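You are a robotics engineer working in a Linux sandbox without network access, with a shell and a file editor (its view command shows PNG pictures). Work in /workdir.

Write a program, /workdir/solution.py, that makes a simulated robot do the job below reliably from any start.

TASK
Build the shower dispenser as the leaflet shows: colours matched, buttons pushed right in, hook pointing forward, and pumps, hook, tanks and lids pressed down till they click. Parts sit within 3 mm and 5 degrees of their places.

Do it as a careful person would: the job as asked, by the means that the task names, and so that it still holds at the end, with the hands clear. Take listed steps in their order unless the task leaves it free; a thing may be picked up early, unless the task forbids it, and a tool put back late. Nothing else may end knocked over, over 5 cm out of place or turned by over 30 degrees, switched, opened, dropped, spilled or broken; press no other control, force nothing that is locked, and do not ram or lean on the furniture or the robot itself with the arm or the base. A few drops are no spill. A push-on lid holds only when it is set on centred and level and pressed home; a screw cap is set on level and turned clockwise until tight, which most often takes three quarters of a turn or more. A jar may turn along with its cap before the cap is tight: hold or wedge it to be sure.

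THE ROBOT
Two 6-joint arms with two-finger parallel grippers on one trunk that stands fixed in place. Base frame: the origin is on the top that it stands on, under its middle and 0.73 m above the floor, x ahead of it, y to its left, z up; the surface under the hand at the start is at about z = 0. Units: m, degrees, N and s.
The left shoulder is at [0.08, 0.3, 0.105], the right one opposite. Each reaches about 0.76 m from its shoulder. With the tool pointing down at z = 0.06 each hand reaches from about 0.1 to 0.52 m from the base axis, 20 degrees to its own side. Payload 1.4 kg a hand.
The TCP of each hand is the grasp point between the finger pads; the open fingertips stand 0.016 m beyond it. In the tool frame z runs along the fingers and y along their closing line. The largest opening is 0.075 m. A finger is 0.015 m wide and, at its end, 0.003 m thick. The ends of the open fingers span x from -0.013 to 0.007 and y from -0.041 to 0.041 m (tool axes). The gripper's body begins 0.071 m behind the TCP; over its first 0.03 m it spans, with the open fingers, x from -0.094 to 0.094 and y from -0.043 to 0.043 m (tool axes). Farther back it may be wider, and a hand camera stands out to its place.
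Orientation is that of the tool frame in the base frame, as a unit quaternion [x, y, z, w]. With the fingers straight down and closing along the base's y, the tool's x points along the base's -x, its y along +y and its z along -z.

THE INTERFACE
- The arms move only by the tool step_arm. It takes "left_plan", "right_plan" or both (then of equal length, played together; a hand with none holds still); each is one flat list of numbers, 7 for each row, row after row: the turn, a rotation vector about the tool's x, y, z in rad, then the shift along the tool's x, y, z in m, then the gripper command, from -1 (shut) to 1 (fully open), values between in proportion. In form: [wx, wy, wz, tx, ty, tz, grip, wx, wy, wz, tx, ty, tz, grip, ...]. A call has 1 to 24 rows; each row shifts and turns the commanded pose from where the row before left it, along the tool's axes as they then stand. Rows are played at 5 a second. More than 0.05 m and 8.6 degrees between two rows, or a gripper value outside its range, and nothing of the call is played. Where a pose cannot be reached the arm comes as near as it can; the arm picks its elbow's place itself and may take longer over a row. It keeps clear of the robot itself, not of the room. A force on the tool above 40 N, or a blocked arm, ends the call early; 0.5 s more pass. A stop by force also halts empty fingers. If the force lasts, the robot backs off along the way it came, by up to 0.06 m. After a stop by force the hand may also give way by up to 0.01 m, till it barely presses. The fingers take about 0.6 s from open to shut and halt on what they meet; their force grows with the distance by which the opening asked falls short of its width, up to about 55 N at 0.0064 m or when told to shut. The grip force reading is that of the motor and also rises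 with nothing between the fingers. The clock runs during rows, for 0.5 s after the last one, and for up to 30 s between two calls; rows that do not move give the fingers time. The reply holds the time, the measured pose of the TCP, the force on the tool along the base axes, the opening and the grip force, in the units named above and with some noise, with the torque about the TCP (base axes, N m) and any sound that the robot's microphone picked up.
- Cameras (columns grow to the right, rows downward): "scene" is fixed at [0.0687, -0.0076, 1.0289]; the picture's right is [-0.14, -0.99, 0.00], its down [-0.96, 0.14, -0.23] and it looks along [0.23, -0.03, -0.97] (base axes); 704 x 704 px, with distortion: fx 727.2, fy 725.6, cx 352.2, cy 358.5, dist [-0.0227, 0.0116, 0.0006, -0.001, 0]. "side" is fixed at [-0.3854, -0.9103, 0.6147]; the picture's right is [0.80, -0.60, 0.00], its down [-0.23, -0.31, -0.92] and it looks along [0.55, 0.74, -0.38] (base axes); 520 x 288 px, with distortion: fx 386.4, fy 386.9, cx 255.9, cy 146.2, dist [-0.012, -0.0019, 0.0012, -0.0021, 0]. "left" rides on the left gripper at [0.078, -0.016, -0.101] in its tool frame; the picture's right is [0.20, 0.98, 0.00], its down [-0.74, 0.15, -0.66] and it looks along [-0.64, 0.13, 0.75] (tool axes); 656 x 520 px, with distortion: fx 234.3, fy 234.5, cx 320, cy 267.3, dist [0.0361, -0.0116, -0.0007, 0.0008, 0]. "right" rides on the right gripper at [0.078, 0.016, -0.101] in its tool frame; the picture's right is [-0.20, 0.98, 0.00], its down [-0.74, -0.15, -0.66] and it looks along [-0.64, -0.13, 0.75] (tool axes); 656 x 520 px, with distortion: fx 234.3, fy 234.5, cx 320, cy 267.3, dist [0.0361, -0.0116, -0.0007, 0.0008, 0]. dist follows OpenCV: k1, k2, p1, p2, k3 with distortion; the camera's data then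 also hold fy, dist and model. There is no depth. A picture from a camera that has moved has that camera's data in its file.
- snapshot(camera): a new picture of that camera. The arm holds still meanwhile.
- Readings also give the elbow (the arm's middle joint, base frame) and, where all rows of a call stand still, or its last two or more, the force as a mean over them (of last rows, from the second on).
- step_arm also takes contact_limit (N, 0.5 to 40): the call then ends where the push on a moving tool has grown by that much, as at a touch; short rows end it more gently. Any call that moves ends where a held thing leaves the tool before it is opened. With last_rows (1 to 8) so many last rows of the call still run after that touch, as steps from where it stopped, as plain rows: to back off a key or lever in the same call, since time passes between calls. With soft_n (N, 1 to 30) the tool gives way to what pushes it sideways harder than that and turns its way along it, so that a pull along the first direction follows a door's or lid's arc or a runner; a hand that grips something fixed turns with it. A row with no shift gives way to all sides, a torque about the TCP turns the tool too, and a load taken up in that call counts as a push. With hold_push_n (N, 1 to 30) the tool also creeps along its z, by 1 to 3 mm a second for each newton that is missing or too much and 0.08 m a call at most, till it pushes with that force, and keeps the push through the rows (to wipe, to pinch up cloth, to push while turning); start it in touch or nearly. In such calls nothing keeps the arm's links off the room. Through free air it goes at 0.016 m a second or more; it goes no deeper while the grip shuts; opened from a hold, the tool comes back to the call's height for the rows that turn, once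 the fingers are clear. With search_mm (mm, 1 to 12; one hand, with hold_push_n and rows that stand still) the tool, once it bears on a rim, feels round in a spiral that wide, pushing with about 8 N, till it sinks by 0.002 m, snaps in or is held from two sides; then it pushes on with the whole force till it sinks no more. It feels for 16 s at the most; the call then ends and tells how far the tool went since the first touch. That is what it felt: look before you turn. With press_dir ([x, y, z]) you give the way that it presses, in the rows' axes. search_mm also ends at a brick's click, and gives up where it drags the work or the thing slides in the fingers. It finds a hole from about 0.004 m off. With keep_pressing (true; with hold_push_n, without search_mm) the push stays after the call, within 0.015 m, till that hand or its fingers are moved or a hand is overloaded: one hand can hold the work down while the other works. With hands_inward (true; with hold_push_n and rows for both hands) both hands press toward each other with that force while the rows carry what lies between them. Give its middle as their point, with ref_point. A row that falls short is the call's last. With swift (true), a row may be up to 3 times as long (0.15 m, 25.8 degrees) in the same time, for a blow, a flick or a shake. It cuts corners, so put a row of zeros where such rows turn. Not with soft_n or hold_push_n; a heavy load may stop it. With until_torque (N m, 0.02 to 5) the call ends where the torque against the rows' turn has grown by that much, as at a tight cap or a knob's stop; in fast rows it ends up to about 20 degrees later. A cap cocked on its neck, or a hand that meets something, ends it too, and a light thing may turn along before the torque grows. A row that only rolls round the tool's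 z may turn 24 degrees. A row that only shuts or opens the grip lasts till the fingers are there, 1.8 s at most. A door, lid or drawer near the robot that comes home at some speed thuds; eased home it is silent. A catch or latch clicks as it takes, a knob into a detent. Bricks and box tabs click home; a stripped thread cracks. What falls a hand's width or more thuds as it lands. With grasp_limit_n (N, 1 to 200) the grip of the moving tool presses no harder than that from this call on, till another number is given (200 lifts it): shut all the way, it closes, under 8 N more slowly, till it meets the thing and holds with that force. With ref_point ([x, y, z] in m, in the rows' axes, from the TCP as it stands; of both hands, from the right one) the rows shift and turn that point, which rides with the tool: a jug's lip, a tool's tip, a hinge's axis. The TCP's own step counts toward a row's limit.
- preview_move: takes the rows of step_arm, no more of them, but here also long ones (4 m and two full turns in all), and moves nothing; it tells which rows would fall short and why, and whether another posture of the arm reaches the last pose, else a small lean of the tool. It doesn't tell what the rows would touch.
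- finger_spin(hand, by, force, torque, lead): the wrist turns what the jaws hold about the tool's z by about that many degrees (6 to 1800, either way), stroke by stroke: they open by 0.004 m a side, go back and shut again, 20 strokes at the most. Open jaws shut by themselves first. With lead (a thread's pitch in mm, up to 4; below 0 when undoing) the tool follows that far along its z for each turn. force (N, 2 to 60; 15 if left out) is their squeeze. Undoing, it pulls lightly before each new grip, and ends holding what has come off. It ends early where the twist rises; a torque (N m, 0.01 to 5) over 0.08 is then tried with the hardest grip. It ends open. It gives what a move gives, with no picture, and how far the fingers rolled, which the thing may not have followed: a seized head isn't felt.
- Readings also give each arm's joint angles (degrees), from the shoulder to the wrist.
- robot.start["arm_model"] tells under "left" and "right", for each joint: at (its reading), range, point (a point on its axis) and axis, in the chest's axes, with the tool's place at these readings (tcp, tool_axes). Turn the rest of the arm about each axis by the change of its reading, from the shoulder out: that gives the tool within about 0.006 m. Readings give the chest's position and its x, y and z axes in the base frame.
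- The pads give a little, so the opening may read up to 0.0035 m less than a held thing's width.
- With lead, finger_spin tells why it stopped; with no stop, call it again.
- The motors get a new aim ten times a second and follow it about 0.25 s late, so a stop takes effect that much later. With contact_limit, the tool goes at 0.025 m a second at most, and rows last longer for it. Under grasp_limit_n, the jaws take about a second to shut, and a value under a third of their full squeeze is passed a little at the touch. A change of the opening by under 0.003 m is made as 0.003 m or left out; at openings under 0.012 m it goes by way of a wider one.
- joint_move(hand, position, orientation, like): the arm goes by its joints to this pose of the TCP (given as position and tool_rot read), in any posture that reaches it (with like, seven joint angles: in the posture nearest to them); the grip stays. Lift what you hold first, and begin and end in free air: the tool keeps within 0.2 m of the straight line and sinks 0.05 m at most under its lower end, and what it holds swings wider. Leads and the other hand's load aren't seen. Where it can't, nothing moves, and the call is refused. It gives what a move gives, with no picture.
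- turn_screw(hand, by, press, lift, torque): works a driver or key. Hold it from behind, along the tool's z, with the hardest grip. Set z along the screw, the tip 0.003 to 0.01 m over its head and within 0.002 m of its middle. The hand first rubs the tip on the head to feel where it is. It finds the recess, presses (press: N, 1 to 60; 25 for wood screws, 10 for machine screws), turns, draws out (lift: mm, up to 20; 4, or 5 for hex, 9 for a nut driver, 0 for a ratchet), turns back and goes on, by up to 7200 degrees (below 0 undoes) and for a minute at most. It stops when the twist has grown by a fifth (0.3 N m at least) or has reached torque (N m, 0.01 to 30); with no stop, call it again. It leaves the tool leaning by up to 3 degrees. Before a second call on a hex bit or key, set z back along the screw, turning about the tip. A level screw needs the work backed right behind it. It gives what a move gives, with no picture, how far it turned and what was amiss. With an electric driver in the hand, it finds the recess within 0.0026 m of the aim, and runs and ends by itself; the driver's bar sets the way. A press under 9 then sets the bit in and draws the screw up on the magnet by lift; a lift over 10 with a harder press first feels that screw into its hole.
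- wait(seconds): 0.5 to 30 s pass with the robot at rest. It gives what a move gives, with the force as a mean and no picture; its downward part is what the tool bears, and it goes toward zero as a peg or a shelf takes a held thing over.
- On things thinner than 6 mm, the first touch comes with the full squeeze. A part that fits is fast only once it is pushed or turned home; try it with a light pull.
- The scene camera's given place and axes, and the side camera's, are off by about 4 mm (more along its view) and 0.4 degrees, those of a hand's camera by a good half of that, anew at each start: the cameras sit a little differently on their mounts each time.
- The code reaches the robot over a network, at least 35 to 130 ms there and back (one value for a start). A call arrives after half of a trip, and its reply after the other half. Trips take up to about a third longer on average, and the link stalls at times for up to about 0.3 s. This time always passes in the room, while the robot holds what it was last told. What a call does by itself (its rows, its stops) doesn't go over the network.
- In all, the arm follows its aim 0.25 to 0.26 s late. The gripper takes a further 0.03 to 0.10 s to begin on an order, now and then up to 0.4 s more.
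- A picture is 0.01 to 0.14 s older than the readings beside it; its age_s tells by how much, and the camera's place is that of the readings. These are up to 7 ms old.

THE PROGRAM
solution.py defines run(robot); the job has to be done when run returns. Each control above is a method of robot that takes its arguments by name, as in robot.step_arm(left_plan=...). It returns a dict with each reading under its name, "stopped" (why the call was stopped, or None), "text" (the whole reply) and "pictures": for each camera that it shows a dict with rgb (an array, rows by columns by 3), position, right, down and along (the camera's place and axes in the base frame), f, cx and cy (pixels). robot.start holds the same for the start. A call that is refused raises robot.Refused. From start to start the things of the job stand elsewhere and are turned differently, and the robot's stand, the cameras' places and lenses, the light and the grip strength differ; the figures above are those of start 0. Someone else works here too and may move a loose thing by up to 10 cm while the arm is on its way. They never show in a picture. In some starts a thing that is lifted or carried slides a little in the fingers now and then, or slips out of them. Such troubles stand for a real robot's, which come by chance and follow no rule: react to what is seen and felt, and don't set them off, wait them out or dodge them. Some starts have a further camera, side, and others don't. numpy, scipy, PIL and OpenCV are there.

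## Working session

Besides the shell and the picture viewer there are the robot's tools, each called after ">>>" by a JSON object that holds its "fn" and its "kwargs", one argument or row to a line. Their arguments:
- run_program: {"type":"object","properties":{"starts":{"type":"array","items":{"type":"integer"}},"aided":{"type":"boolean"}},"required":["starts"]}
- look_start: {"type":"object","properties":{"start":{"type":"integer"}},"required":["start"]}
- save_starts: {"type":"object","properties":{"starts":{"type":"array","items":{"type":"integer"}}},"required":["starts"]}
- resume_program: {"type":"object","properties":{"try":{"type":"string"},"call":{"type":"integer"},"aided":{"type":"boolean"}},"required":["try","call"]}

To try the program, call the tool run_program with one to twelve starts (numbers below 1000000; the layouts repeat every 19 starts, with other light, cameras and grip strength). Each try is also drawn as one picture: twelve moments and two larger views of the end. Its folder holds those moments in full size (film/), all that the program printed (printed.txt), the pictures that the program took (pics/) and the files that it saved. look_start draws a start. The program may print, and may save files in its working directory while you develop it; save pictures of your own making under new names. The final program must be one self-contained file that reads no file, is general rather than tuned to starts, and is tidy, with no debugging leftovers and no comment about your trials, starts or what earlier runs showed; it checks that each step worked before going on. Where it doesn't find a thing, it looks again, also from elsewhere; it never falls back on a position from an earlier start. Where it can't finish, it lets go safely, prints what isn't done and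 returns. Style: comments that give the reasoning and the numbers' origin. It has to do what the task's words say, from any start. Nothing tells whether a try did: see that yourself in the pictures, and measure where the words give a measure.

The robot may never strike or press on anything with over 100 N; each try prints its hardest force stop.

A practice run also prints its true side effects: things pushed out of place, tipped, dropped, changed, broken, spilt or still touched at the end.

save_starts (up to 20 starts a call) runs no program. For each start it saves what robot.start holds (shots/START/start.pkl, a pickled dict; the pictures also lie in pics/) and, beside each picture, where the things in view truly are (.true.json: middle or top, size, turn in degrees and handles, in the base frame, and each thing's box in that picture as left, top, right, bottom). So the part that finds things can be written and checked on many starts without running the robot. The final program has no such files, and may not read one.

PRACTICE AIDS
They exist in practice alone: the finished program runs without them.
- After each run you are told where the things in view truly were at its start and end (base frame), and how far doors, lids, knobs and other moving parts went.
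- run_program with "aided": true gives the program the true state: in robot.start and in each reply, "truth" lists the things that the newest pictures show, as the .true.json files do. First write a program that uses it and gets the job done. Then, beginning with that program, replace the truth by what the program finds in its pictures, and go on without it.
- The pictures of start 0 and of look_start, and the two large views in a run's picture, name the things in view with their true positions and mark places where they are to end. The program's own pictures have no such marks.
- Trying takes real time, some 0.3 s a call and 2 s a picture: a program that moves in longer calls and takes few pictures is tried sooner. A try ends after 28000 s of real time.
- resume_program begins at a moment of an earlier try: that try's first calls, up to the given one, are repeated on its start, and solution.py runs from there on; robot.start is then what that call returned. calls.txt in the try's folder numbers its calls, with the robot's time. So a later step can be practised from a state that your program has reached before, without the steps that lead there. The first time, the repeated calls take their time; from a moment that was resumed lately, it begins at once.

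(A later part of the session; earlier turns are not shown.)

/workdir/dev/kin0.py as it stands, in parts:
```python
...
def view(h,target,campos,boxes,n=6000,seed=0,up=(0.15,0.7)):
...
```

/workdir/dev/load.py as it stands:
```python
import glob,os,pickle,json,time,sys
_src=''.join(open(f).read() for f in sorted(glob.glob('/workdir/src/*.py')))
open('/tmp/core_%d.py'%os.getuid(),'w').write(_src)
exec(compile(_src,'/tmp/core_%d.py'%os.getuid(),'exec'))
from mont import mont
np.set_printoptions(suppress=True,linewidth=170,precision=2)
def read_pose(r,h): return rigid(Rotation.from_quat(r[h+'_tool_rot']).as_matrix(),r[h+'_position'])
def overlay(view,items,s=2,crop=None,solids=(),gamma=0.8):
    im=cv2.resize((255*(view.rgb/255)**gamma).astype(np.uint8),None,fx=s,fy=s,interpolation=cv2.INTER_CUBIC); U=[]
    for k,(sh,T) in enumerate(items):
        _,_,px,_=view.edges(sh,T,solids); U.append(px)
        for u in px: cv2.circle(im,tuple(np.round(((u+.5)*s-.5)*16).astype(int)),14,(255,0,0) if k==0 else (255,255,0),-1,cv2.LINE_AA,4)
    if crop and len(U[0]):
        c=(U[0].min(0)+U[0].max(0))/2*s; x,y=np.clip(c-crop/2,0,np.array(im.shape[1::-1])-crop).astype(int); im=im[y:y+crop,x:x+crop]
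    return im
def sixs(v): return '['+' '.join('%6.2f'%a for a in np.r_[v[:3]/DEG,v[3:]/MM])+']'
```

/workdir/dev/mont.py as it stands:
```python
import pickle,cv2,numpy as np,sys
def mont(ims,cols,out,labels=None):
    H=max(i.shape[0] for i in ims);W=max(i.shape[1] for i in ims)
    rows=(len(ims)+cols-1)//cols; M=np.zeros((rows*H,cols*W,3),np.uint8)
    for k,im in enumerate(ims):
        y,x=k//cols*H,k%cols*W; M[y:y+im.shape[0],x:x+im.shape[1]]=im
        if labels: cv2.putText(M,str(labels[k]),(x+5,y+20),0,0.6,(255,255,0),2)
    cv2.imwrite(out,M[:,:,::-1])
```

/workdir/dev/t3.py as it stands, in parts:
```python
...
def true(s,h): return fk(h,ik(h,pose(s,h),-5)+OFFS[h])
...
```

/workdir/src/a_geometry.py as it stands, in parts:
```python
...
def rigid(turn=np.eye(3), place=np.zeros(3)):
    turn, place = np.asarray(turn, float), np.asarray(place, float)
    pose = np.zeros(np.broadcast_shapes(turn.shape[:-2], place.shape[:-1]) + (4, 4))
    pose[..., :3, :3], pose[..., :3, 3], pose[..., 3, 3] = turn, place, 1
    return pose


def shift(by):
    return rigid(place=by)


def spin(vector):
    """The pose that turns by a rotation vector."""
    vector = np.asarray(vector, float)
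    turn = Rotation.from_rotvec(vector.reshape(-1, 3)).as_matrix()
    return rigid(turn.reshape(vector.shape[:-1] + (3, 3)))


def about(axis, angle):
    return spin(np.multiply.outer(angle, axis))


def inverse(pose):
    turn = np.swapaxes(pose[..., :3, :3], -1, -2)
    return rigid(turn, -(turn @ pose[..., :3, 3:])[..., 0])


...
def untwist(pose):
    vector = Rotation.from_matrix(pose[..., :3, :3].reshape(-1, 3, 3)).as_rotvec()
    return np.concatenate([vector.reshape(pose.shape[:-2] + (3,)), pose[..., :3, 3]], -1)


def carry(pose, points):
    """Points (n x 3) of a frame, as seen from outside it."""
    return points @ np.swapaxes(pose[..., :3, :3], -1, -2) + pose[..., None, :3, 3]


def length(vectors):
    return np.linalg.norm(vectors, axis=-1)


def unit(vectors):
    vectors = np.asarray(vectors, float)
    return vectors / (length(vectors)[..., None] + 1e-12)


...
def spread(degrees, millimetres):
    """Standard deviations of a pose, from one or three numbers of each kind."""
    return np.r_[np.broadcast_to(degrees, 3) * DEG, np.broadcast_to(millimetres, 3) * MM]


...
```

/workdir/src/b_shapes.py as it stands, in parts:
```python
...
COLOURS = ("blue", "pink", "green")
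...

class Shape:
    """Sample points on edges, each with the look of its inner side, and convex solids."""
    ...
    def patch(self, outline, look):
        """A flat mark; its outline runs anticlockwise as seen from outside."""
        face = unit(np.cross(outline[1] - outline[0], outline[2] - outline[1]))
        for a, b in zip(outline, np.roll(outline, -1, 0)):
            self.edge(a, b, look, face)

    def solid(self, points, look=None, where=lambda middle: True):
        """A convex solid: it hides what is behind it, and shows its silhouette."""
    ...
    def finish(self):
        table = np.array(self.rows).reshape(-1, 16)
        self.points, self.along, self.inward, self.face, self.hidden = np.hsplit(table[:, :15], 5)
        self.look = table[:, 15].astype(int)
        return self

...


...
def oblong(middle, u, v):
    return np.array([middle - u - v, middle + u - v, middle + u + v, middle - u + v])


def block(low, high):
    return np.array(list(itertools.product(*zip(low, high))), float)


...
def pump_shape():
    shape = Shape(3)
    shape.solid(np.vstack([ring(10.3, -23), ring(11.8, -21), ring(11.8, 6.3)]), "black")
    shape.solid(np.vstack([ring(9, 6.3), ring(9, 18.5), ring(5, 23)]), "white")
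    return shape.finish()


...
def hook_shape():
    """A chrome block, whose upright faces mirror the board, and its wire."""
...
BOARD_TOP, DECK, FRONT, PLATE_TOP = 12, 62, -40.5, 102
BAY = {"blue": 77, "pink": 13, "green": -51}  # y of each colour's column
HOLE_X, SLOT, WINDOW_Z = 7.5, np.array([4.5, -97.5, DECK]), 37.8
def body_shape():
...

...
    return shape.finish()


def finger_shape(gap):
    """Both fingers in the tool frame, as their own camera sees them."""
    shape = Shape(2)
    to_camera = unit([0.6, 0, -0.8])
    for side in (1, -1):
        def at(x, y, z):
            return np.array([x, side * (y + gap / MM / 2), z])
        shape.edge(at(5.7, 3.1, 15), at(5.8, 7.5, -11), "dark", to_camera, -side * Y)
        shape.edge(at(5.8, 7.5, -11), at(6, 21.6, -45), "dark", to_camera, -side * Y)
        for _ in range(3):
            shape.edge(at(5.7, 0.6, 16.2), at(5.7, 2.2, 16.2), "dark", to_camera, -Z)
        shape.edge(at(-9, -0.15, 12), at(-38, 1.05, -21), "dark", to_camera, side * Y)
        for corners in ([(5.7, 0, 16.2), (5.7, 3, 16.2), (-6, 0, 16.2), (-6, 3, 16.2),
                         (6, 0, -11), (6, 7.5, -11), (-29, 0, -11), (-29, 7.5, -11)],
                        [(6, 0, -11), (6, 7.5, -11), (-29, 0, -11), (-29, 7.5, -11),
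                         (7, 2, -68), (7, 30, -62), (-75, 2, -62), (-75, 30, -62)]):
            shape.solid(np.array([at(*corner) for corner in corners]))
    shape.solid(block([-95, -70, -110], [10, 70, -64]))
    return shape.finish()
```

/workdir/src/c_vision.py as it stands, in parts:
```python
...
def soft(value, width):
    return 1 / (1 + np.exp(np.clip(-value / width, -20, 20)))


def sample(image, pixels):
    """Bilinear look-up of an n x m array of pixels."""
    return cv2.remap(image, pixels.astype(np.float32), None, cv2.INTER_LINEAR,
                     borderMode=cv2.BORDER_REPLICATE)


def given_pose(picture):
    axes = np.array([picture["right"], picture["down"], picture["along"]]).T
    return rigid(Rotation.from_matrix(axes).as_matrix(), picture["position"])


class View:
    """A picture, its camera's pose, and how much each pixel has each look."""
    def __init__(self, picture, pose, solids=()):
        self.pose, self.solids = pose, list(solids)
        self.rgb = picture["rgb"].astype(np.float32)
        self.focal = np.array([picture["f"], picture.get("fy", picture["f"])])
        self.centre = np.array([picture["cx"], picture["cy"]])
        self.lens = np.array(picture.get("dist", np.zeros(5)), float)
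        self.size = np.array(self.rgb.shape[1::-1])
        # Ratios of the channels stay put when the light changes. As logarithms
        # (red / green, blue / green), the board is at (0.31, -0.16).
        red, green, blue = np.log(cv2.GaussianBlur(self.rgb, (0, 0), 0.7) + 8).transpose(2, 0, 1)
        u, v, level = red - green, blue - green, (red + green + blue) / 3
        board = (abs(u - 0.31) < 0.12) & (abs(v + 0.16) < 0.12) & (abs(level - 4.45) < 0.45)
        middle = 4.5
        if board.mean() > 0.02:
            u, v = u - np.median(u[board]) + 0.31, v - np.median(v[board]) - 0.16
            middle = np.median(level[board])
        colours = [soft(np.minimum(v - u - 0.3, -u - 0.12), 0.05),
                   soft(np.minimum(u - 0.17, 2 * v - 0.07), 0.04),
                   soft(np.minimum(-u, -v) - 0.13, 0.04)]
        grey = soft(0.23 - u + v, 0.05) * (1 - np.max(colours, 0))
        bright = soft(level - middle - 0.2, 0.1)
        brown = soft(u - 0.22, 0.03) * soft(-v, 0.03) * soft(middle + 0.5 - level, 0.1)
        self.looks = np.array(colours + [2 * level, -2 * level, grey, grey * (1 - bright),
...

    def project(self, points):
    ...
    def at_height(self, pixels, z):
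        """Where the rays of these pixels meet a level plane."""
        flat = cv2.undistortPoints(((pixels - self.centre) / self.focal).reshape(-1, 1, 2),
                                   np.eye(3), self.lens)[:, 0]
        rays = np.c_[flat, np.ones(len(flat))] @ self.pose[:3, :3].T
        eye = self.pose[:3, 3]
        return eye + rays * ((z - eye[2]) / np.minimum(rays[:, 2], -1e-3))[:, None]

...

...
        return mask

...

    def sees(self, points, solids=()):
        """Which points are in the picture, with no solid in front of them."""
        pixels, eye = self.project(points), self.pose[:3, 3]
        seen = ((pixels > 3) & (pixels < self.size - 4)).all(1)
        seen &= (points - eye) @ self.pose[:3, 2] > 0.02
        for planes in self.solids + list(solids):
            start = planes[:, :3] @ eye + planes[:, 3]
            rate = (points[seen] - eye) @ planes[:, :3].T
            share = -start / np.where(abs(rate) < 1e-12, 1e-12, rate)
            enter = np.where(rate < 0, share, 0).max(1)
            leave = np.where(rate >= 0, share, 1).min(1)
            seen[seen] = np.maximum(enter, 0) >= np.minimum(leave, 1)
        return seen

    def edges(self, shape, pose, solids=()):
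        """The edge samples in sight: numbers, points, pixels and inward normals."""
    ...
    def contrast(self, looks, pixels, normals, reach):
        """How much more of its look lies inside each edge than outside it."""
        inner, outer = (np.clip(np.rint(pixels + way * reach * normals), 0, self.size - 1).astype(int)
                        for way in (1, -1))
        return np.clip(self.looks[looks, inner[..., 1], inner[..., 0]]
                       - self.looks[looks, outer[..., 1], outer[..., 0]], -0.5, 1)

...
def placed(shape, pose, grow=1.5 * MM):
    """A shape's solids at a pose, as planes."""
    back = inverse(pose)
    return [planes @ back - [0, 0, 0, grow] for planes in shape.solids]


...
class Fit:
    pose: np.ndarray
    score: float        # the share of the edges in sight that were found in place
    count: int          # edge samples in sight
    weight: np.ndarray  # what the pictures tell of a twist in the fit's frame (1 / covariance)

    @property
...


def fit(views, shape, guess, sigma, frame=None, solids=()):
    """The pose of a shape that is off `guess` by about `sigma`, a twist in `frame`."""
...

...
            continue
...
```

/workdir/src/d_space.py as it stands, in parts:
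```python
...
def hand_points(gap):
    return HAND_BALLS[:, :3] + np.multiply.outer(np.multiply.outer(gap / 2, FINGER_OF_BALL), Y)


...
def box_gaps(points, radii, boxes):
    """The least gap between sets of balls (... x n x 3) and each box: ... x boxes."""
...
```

View /workdir/v/b.png

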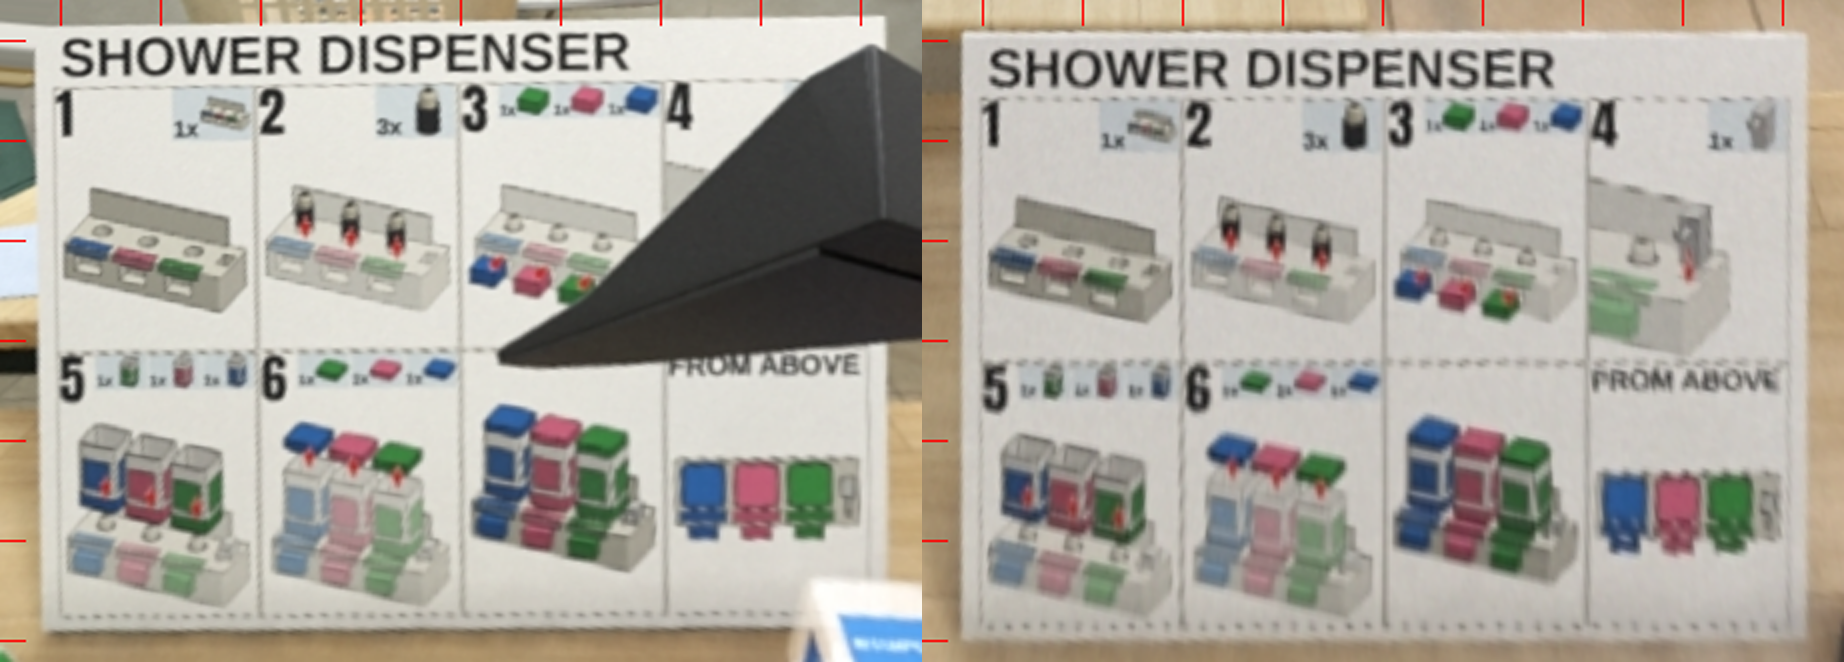

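```bash
cd /workdir
python3 - <<'EOF'
s=open('src/b_shapes.py').read()
s=s.replace('''LOOKS = COLOURS + ("light", "dark", "grey", "black", "white", "brown")''','''LOOKS = COLOURS + ("light", "dark", "grey", "black", "white", "brown", "yellow")''')
s=s.replace('''def finger_shape''','''def leaflet_shape():
    """The card in its own frame: it stands on the y axis and faces -x."""
    shape = Shape(10)
    shape.patch(oblong(152 * Z, -210 * Y, 151 * Z), "grey")
    shape.solid(block([0, -210, 0], [3, 210, 304]))
    shape.spacing = 4
    for colour, y in zip(COLOURS, (-122, -148, -174)):  # the lids in the plan view
        shape.patch(oblong(np.array([0, y, 69]), -11 * Y, 12 * Z), colour)
    return shape.finish()


def finger_shape''')
open('src/b_shapes.py','w').write(s)
s=open('src/c_vision.py').read()
s=s.replace('''grey * bright, brown], np.float32)''','''grey * bright, brown, soft(-v - 0.8, 0.05)], np.float32)''')
s=s.replace('''    def sees(self, points''','''    def scale(self, point):
        """Pixels per metre at a point."""
        return self.focal[0] / max((point - self.pose[:3, 3]) @ self.pose[:3, 2], 0.03)

    def outline(self, corners):
        """A mask of what a convex thing with these corners covers."""
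        pairs = np.array(list(itertools.combinations(corners, 2)))
        points = np.linspace(pairs[:, 0], pairs[:, 1], 12).reshape(-1, 3)
        points = points[unit(points - self.pose[:3, 3]) @ self.pose[:3, 2] > 0.3]
        mask = np.zeros(self.size[::-1], np.uint8)
        if len(points) > 2:
            cv2.fillConvexPoly(mask, cv2.convexHull(np.rint(self.project(points)).astype(np.int32)), 1)
        return mask

    def blobs(self, look, z, allowed):
        """Patches of a look, laid on a level plane: their points and areas."""
        mask = (self.looks[LOOKS.index(look)] > 0.5).astype(np.uint8) & allowed
        mask = cv2.morphologyEx(mask, cv2.MORPH_OPEN, np.ones((3, 3), np.uint8))
        for contour in cv2.findContours(mask, cv2.RETR_EXTERNAL, cv2.CHAIN_APPROX_NONE)[0]:
            points = self.at_height(contour[:, 0].astype(float), z)
            yield points, cv2.contourArea(points[:, :2].astype(np.float32))

    def sees(self, points''')
s+='''

def sweep(view, shape, poses, span, solids=()):
    """Slide a shape over the table from each pose; the best places, likeliest first."""
    step = 3 * MM if max(span) < 0.06 else 5 * MM
    slides = np.stack(np.meshgrid(*(np.arange(-s, s + MM, step) for s in span)), -1).reshape(-1, 2)
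    results = []
    for pose in poses:
        index, points, pixels, normals = view.edges(shape, pose, solids)
        if len(index) < 12:
            continue
        pick = np.unique(np.linspace(0, len(index) - 1, 90).astype(int))
        rates = np.array([view.project(points[pick] + MM * way) - pixels[pick] for way in (X, Y)]) / MM
        moved = pixels[pick] + np.tensordot(slides, rates, 1)
        reach = max(2, step * view.scale(pose[:3, 3]))
        merit = view.contrast(shape.look[index[pick]], moved, normals[pick], reach).mean(1)
        # Of two equal matches, the one that explains more edges is the likelier.
        results.append((merit.max() * len(index) ** 0.3, shift([*slides[merit.argmax()], 0]) @ pose))
    return [pose for _, pose in sorted(results, key=lambda result: -result[0])]
'''
open('src/c_vision.py','w').write(s)
EOF
cat > src/e_kit.py <<'EOF'


# --------------------------------------------------------------------------
# The kit: how each kind of part can lie, can be held, and goes in.
# --------------------------------------------------------------------------

PAD = 10 * MM  # the spot of the pads that is put on a part, along the tool's z
UPRIGHT, ON_BACK, UPSIDE_DOWN = about(Y, np.array([0, 90, 180]) * DEG)
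ON_LEFT, ON_RIGHT = about(X, np.array([-90, 90]) * DEG)


class Kind:
    """Lengths are given in mm, and turns in degrees.

    boxes:  corners of the boxes that the part fills, its main one first
    twins:  the turns that leave it the same
    rests:  how it can lie, each with the turn about z after which that repeats
    grips:  closing axis, point between the pads, and a cost for being less good
    seat:   its middle when home, in the body's frame, with y counted from its column
    way:    the direction in which it goes in
    travel: how far it goes in
    carry:  how much of that it goes in the fingers
    """

    def __init__(self, name, shape, boxes, twins, rests, grips, seat, way, travel, carry):
        self.name, self.shape, self.twins, self.rests, self.way = name, shape, twins, rests, way
        self.boxes = [box(*corners) for corners in boxes]
        self.half = self.boxes[0][1]
        self.seat, self.travel, self.carry = np.multiply(seat, MM), travel * MM, carry * MM
        holds = []
        for axis, point, cost in grips:
            facing = rigid(np.array([np.cross(axis, np.roll(axis, 1)), axis, np.roll(axis, 1)]).T)
            width = 2 * self.half @ abs(axis)
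            for angle in np.arange(0, 360, 10) * DEG:
                grasp = shift(np.multiply(point, MM)) @ facing @ about(Y, angle) @ shift(-PAD * Z)
                gaps = box_gaps(carry_hand(grasp, width + 2 * MM), HAND_BALLS[:, 3], self.boxes)
                if gaps.min() > 0.5 * MM:
                    holds.append((grasp, width, cost))
        self.grasps, self.widths, self.costs = (np.array(column) for column in zip(*holds))
        # Balls that fill it, for when it is carried.
        self.balls = np.vstack([self.fill(*one) for one in self.boxes])

    @staticmethod
    def fill(pose, half):
        count = np.ceil(half / (14 * MM))
        middles = np.array(list(itertools.product(*((2 * np.arange(n) + 1) / n - 1 for n in count))))
        return np.c_[carry(pose, middles * half), np.full(len(middles), 0.85 * length(half / count))]

    def lying(self, rest, period, step):
        """It rests this way at the origin, turned in steps."""
        height = self.half @ abs(rest[2, :3])
        return shift(height * Z) @ about(Z, np.arange(0, period, step) * DEG) @ rest


def carry_hand(tool, gap):
    return carry(tool, hand_points(gap))


def turns(count):
    return about(Z, np.arange(count) * 2 * np.pi / count)


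PUMP = Kind("pump", lambda _: pump_shape(), [([-12, -12, -23], [12, 12, 23])], turns(24),
            rests=[(ON_BACK, 360), (UPRIGHT, 1)],
            grips=[(X, (0, 0, 0), 0), (Z, (0, 0, 0), 0.5), (-Z, (0, 0, 0), 0.5)],
            seat=(HOLE_X, 0, 55), way=-Z, travel=30, carry=10)
BUTTON = Kind("button", button_shape, [([-19, -18, -11], [19, 18, 11])],
              spin(np.pi * np.array([0 * X, X, Y, Z])),
              rests=[(UPRIGHT, 180), (ON_BACK, 180), (ON_LEFT, 180)],
              grips=[(Y, (-7, 0, 0), 0), (X, (0, 0, 0), 0), (Z, (0, 0, 0), 0.1)],
              seat=(-33.5, 0, WINDOW_Z), way=X, travel=26, carry=10)
HOOK = Kind("hook", lambda _: hook_shape(),
            [([-12, -8, -22], [12, 8, 22]), ([-33, -3, 9], [-12, 3, 15]), ([-37, -3, 9], [-28, 3, 25])],
            turns(1), rests=[(ON_LEFT, 360), (ON_RIGHT, 360), (UPRIGHT, 360), (ON_BACK, 360)],
            grips=[(way * axis, point, cost) for way in (1, -1) for axis, point, cost in
                   ((Y, (0, 0, 8), 0), (X, (0, 0, -2), 0.1), (X, (0, 0, -8), 0.1), (Z, (2, 0, 0), 0.2))],
            seat=(SLOT[0], SLOT[1], 58), way=-Z, travel=26, carry=8)
TANK = Kind("tank", tank_shape, [([-27, -27, -47.5], [27, 27, 47.5])], turns(4),
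            rests=[(ON_BACK, 360), (UPRIGHT, 90), (UPSIDE_DOWN, 90)],
            grips=[(X, (0, 0, z), cost) for z, cost in ((-28, 0.2), (-8, 0.05), (12, 0), (32, 0.05))],
            seat=(HOLE_X, 0, DECK + 47.5), way=-Z, travel=16, carry=16)
LID = Kind("lid", lid_shape, [([-27, -27, -9], [27, 27, 9])], turns(4),
           rests=[(UPRIGHT, 90)],
           grips=[(X, (0, 0, 6), 0)],
           seat=(HOLE_X, 0, DECK + 98), way=-Z, travel=6, carry=4)
STEPS = (PUMP, BUTTON, HOOK, TANK, LID)  # the leaflet's order; its step 1 stands in the jig


class Part:
    def __init__(self, kind, colour=None):
        self.kind, self.colour, self.shape = kind, colour, kind.shape(colour)
        self.name = f"{colour} {kind.name}" if colour else kind.name
        self.pose = None     # None while it is held or not found
        self.seat = None     # the seat that it has been put into
        self.home = False
        self.attempts = 0

    def boxes(self):
        return [(self.pose @ pose, half) for pose, half in self.kind.boxes]

    def corners(self):
        return carry(self.pose, self.shape.corners)
EOF
cat > src/f_bench.py <<'EOF'


# --------------------------------------------------------------------------
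# The bench: where everything is, as far as the pictures have shown it.
# --------------------------------------------------------------------------

BODY, LEAFLET = body_shape(), leaflet_shape()
LEAFLET_LEAN = about(Y, 30 * DEG)
BOARD = ([-136, -347, 0], [144, 373, BOARD_TOP])
# The robot's own foot plates and columns, and the foot of the camera's pole.
STANDS = [box([-80, -55, 0], [52, 55, 130]), box([-250, -70, 130], [20, 70, 600])] + [
    box([x0, 300 * side - wide, 0], [x1, 300 * side + wide, z]) for side in (1, -1)
    for x0, x1, wide, z in ((20, 100, 102, 6), (15, 105, 45, 110))]
LEVEL = spread([0.3, 0.3, 4], [3, 3, 0.3])  # how unsure a part is that lies flat,
TIPPED = spread([9, 9, 4], [3, 3, 4])       # and one that may lean on something
FOUND = 0.42                                # true fits score 0.5 to 0.9, false ones under 0.35


def box_corners(pose, half):
    return carry(pose, block(-half, half))


class Bench:
    def __init__(self):
        self.body, self.leaflet, self.clutter = None, None, []
        self.parts = [Part(PUMP) for _ in COLOURS] + [Part(HOOK)] + [
            Part(kind, colour) for kind in (BUTTON, TANK, LID) for colour in COLOURS]

    # ----- What is where

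    def others(self, *without):
        return [part for part in self.parts if part.pose is not None and part not in without]

    def ground(self):
        return [box([-500, -900, -50], [900, 900, 0]), box(*BOARD, self.body)]

    def fixtures(self):
        body = [([FRONT, -111, 0], [40.5, 111, DECK]), ([36.5, -85, 0], [40.5, 107, PLATE_TOP]),
                ([-52, 88, 0], [53, 122, 20]), ([-52, -122, 0], [53, -88, 20])]  # the last two: its jig
        if self.leaflet is None:  # then all that is behind the board is kept clear
            leaflet = box([0, -400, 0], [150, 400, 304], self.body @ shift(0.16 * X) @ LEAFLET_LEAN)
        else:
            leaflet = box([0, -210, 0], [150, 210, 304], self.leaflet)
        return [box(*corners, self.body) for corners in body] + [leaflet] + STANDS + self.clutter

    def obstacles(self, *without):
        """Every box, the table and the board first."""
        return self.ground() + self.fixtures() + [one for part in self.others(*without)
                                                  for one in part.boxes()]

    def solids(self, *without):
        """What may hide a part."""
        return placed(BODY, self.body) + [one for part in self.others(*without)
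                                          for one in placed(part.shape, part.pose)]

    def height(self, points):
        """Of the ground under these points."""
        local = carry(inverse(self.body), np.atleast_2d(points))[:, :2] / MM
        return ((local > BOARD[0][:2]) & (local < BOARD[1][:2])).all(1) * BOARD_TOP * MM

    def seats(self, part):
        """The free places where this part belongs."""
        columns = [BAY[part.colour]] if part.colour else BAY.values() if part.kind is PUMP else [0]
        seats = [self.body @ shift(part.kind.seat + y * MM * Y) for y in columns]
        taken = [other.seat for other in self.parts if other.seat is not None and other is not part]
        return [seat for seat in seats if not any(np.allclose(seat, one) for one in taken)]

    # ----- Finding things

    def find_body(self, view):
        """Its pink stripe is tried on every pink patch of about that size."""
        stripe, fits = np.array([-29.5, BAY["pink"], DECK]) * MM, []
        for points, area in view.blobs("pink", stripe[2], np.ones(view.size[::-1], np.uint8)):
            if 200 < area / MM ** 2 < 1200:
                poses = shift(points.mean(0)) @ turns(120) @ shift(-stripe)
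                fits += [fit([view], BODY, pose, spread([0.1, 0.1, 2], [4, 4, 3]))
                         for pose in sweep(view, BODY, poses, (6 * MM, 6 * MM))[:1]]
        best = max(fits, key=lambda one: one.score, default=None)
        if best is not None and best.score > FOUND:
            heading = np.arctan2(best.pose[1, 0], best.pose[0, 0])
            self.body = shift(best.pose[:3, 3] * [1, 1, 0]) @ about(Z, heading)
        return self.body is not None

    def locate(self, view, sigma, frame):
        """Correct a view's pose by the body and the parts that are home in it."""
        shape = Shape.joined([(BODY, np.eye(4))] + [(part.shape, inverse(self.body) @ part.pose)
                                                    for part in self.parts if part.home])
        loose = [one for part in self.others() if not part.home for one in placed(part.shape, part.pose)]
        return fit([view], shape, self.body, sigma, frame, loose)

    def find_surroundings(self, view):
        """The leaflet, somewhere behind the board, and the cloth beside it."""
        poses = self.body @ shift(0.18 * X) @ about(Z, np.arange(-24, 25, 2) * DEG) @ LEAFLET_LEAN
        fits = [fit([view], LEAFLET, pose, spread([0.1, 0.5, 1.5], [5, 5, 0.3]), solids=self.solids())
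                for pose in sweep(view, LEAFLET, poses, (0.06, 0.18), self.solids())[:2]]
        best = max(fits, key=lambda one: one.score, default=None)
        if best is not None and best.score > 0.3:
            self.leaflet = best.pose
        for points, area in view.blobs("yellow", 0.025, self.work_area(view)):
            if area > 0.06 ** 2:
                middle, size, angle = cv2.minAreaRect(points[:, :2].astype(np.float32))
                # Its ragged, soft fringe may be brushed; the heap is up to 7 cm high.
                self.clutter.append((shift([*middle, 0.03]) @ about(Z, angle * DEG),
                                     np.r_[np.multiply(size, 0.4), 0.03]))

    def work_area(self, view):
        middle = self.body[1, 3]
        return view.outline(block([0.03, middle - 0.62, 0], [0.68, middle + 0.62, 0.001]))

    def unexplained(self, view):
        """The pixels of the work area that no known thing covers."""
        known = [box_corners(*one) for one in self.fixtures()[:2] + STANDS]
        known += [part.corners() for part in self.others()]
        if self.leaflet is not None:
            known.append(carry(self.leaflet, LEAFLET.corners))
        covered = np.max([view.outline(corners) for corners in known], 0)
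        return self.work_area(view) & (1 - cv2.dilate(covered, np.ones((3, 3), np.uint8)))

    def lay(self, view, part, pose):
        """Move a pose along the line of sight until the part just touches the ground."""
        ray = pose[:3, 3] - view.pose[:3, 3]
        points = carry(pose, np.vstack([part.shape.points, part.shape.corners]))
        return shift(ray * (self.height(points) - points[:, 2]).max() / min(ray[2], -0.03)) @ pose

    def settle(self, view, part, guess):
        """Fit a loose part near a guess: lying flat, unless leaning explains it better."""
        kind, solids = part.kind, self.solids(part)
        ups = np.array([rest[2, :3] @ twin[:3, :3].T for rest, _ in kind.rests for twin in kind.twins])
        up = guess[:3, :3] @ ups[(ups @ guess[2, :3]).argmax()]
        flat = shift(guess[:3, 3]) @ spin(np.cross(up, Z) * (1 + (1 - up[2]) / 3)) @ rigid(guess[:3, :3])
        rise = self.height(flat[:3, 3])[0] - carry(flat, part.shape.corners)[:, 2].min()
        ray = flat[:3, 3] - view.pose[:3, 3]
        level = fit([view], part.shape, shift(ray * rise / min(ray[2], -0.03)) @ flat, LEVEL, solids=solids)
        tipped = fit([view], part.shape, guess, TIPPED, solids=solids)
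        tipped = fit([view], part.shape, self.lay(view, part, tipped.pose),
                     spread(2, [1.5, 1.5, 0.7]), solids=solids)
        # A part across the board's edge is as likely to lean as not.
        astride = np.ptp(self.height(carry(level.pose, part.shape.corners))) > 0
        return tipped if tipped.score > level.score + (0.03 if astride else 0.1) else level

    def candidates(self, view, part, allowed):
        """Fits of a part to each unexplained patch of its colour."""
        kind, fits = part.kind, []
        look = part.colour or ("black" if kind is PUMP else "grey")
        face = np.prod(np.sort(2 * kind.half)[1:])
        for points, area in view.blobs(look, BOARD_TOP * MM + kind.half.min(), allowed):
            if not 0.08 < area / face < 6:
                continue
            span = np.minimum(np.ptp(points[:, :2], axis=0) / 3 + kind.half.max() / 2, 0.055)
            under = self.height(points.mean(0))[0]
            for rest, period in kind.rests:
                poses = kind.lying(rest, period, 10)
                spot = view.at_height(view.project(points.mean(0)), under + poses[0, 2, 3])[0]
                poses = shift([*spot[:2], under]) @ poses
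                fits += [fit([view], part.shape, pose, LEVEL, solids=self.solids(part))
                         for pose in sweep(view, part.shape, poses, span, self.solids(part))[:2]]
        return sorted((one for one in fits if one.count > 12), key=lambda one: -one.merit)

    def find_parts(self, view):
        """Look for the parts that have no place. Large ones go first and hide their pixels."""
        for part in sorted(self.parts, key=lambda part: -part.kind.half.prod()):
            if part.pose is None:
                fits = [self.settle(view, part, one.pose)
                        for one in self.candidates(view, part, self.unexplained(view))[:4]]
                best = max(fits, key=lambda one: one.merit, default=None)
                if best is not None and best.score > FOUND:
                    part.pose = best.pose
                part.debug = [round(one.score, 2) for one in fits]
EOF
python3 - <<'EOF'
s=open('src/b_shapes.py').read()
s=s.replace('''        self.look = table[:, 15].astype(int)
        return self
''','''        self.look = table[:, 15].astype(int)
        return self

    @staticmethod
    def joined(members):
        """One shape made of several, each at its pose."""
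        whole = Shape(0)
        for shape, pose in members:
            ways = [way @ pose[:3, :3].T for way in (shape.along, shape.inward, shape.face, shape.hidden)]
            whole.rows += list(np.hstack([carry(pose, shape.points), *ways, shape.look[:, None]]))
            whole.solids += [planes @ inverse(pose) for planes in shape.solids]
        return whole.finish()
''')
open('src/b_shapes.py','w').write(s)
s=open('src/c_vision.py').read()
s=s.replace('''(1 / covariance)
''','''(1 / covariance)

    @property
    def merit(self):
        """Of two equal matches, the one that explains more edges is the likelier."""
        return self.score * self.count ** 0.2
''')
open('src/c_vision.py','w').write(s)
EOF
cat > dev/t18.py <<'EOF'
from load import *
def truthname(p): return {'pump':'pump unit','hook':'flannel hook'}.get(p.kind.name)
def match(p,T):
    c=[t for t in T if (t['name']==truthname(p)) or (p.colour and t['name'].startswith(p.colour) and t['name'].endswith(p.kind.name))]
    return c
ims=[];lab=[]
for a in sys.argv[1:]:
    if '/' in a: pic=[p for p in pickle.load(open(a+'/log.pkl','rb'))['pics'] if p['cam']=='scene'][0]['pic']; s=int(a.split('start')[1])%19
    else: s=int(a); pic=pickle.load(open(f'../shots/{s}/start.pkl','rb'))['pictures']['scene']
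    T=json.load(open(f'../shots/{s}/pics/000_scene.true.json'))['things']
    t=time.time(); v=View(pic,given_pose(pic)); b=Bench()
    if not b.find_body(v): print(s,'no body'); continue
    Bt=np.array([t for t in T if t['name']=='dispenser body'][0]['centre'])*[1,1,0]; e=b.body[:3,3]-Bt; b.body=shift(Bt)
    f=b.locate(v,spread(0.5,[5,5,8]),v.pose); v.pose=b.body@inverse(f.pose)@v.pose; t1=time.time()
    b.find_surroundings(v); t2=time.time(); b.find_parts(v)
    print(s,'body %.2f'%f.score,e*1000,'leaf',None if b.leaflet is None else sixs(untwist(inverse(b.body)@b.leaflet@inverse(LEAFLET_LEAN))),len(b.clutter),'t %.1f %.1f %.1f'%(t1-t,t2-t1,time.time()-t2))
    o=[]
    for p in b.parts:
        c=match(p,T)
        if p.pose is None: o.append('%s MISSING%s'%(p.name,p.debug)); continue
        ctr=carry(p.pose,np.array([[-0.0125,0,0.0015]]))[0] if p.kind is HOOK else p.pose[:3,3]
        d=min([(length(ctr-t['centre'])*1000,t['tilt']) for t in c],default=(99,0)); tilt=np.arccos(p.pose[2,2].clip(-1,1))/DEG
        if d[0]>4 or abs(min(tilt,180-tilt)-min(d[1],180-d[1]))>4 or max(p.debug)<0.55: o.append('%s %.0fmm %.0f/%.0f %s'%(p.name,d[0],tilt,d[1],p.debug))
    print('    ','; '.join(o))
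    im=overlay(v,[(BODY,b.body)]+([(LEAFLET,b.leaflet)] if b.leaflet is not None else [])+[(p.shape,p.pose) for p in b.others()],2)
    g=np.stack(np.meshgrid(np.linspace(0.6,0.05,550),np.linspace(0.5,-0.5,1000),indexing='ij'),-1)+[0,Bt[1]]; g=np.concatenate([g,np.full(g.shape[:2]+(1,),0.012)],-1)
    ims.append(sample(im,v.project(g)*2+0.5)); lab.append(s)
mont(ims[:6],2,'../v/a.png',lab[:6])
EOF
cd dev; python3 t18.py ../runs/006_start1 ../runs/006_start6 ../runs/006_start14 5 8 11
```

```text
1 body 0.90 [-6.72 -6.78  0.  ] leaf [ -0.05   0.43   0.02 178.11  13.46   0.10] 0 t 0.7 0.2 8.3
     hook 385mm 90/90 [np.float64(0.82), np.float64(0.85), np.float64(0.8), np.float64(0.8)]; blue button 12mm 74/0 [np.float64(0.58), np.float64(0.67), np.float64(0.68), np.float64(0.67)]; green button 174mm 90/0 [np.float64(0.95), np.float64(0.95), np.float64(0.96), np.float64(0.96)]; pink tank 5mm 92/90 [np.float64(0.53), np.float64(0.53), np.float64(0.54), np.float64(0.53)]; green tank 31mm 6/90 [np.float64(0.66), np.float64(0.66), np.float64(0.74), np.float64(0.74)]
6 body 0.82 [1.88 4.16 0.  ] leaf [ -0.04   0.05   0.27 172.78 106.22  -0.00] 1 t 1.3 0.2 15.6
     pump 2mm 90/91 [np.float64(0.52), np.float64(0.5), np.float64(0.25), np.float64(0.28)]; blue button 11mm 79/0 [np.float64(0.85), np.float64(0.91), np.float64(0.74), np.float64(0.91)]; pink button 5mm 13/0 [np.float64(0.87), np.float64(0.92), np.float64(0.86), np.float64(0.82)]; pink lid 4mm 11/0 [np.float64(0.77), np.float64(0.85), np.float64(0.38), np.float64(0.38)]
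14 body 0.82 [2.31 7.45 0.  ] leaf [ -0.01   0.40  -0.12 179.77  13.84   0.07] 1 t 1.3 0.2 24.2
     pump 530mm 0/90 [np.float64(0.48), np.float64(0.39), np.float64(0.28), np.float64(0.29)]; hook MISSING[np.float64(0.4), np.float64(0.39), np.float64(0.38), np.float64(0.42)]; blue button 14mm 63/0 [np.float64(0.71), np.float64(0.61), np.float64(0.7), np.float64(0.74)]; pink button 4mm 9/0 [np.float64(0.81), np.float64(0.83), np.float64(0.78), np.float64(0.47)]; blue lid 5mm 13/0 [np.float64(0.85), np.float64(0.85), np.float64(0.34), np.float64(0.34)]
5 body 0.74 [ 1.68 13.43  0.  ] leaf [  0.04   0.32  -0.11 180.03  13.32   0.02] 0 t 1.3 0.2 8.5
     pump 125mm 90/0 [np.float64(0.57), np.float64(0.46), np.float64(0.32), np.float64(0.31)]; blue button 12mm 96/0 [np.float64(0.44), np.float64(0.43), np.float64(0.67), np.float64(0.65)]; pink button 11mm 66/0 [np.float64(0.85), np.float64(0.78), np.float64(0.86), np.float64(0.86)]; blue lid 5mm 14/0 [np.float64(0.93), np.float64(0.93), np.float64(0.24), np.float64(0.24)]; pink lid MISSING[np.float64(0.35), np.float64(0.35), np.float64(0.24), np.float64(0.23)]; green lid 0mm 0/0 [np.float64(0.53), np.float64(0.53), np.float64(0.37), np.float64(0.31)]
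8 body 0.81 [ 2.45 -4.01  0.  ] leaf [ -0.01   0.32   3.34 172.82 -10.86   0.02] 0 t 0.7 0.2 13.4
     pump 144mm 90/90 [np.float64(0.42), np.float64(0.42), np.float64(0.4), np.float64(0.38)]; blue button 143mm 90/0 [np.float64(0.76), np.float64(0.76), np.float64(0.77), np.float64(0.75)]; green button 12mm 107/0 [np.float64(0.91), np.float64(0.85), np.float64(0.91), np.float64(0.92)]; blue tank MISSING[np.float64(0.42), np.float64(0.41), np.float64(0.41), np.float64(0.42)]; blue lid 7mm 16/0 [np.float64(0.74), np.float64(0.74), np.float64(0.42), np.float64(0.4)]; pink lid 9mm 0/21 [np.float64(0.76), np.float64(0.75), np.float64(0.35), np.float64(0.28)]; green lid MISSING[np.float64(0.34), np.float64(0.35), np.float64(0.33), np.float64(0.31)]
11 body 0.69 [5.85 6.17 0.  ] leaf [ -0.00   0.29  -1.87 180.30   4.17   0.18] 0 t 1.1 0.2 8.4
     pump MISSING[np.float64(0.26), np.float64(0.25), np.float64(0.24), np.float64(0.24)]; blue button 11mm 69/0 [np.float64(0.92), np.float64(0.68), np.float64(0.62), np.float64(0.92)]; green button MISSING[]; blue lid 11mm 20/0 [np.float64(0.56), np.float64(0.58), np.float64(0.33), np.float64(0.32)]; pink lid 5mm 13/0 [np.float64(0.85), np.float64(0.85), np.float64(0.37), np.float64(0.33)]
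```

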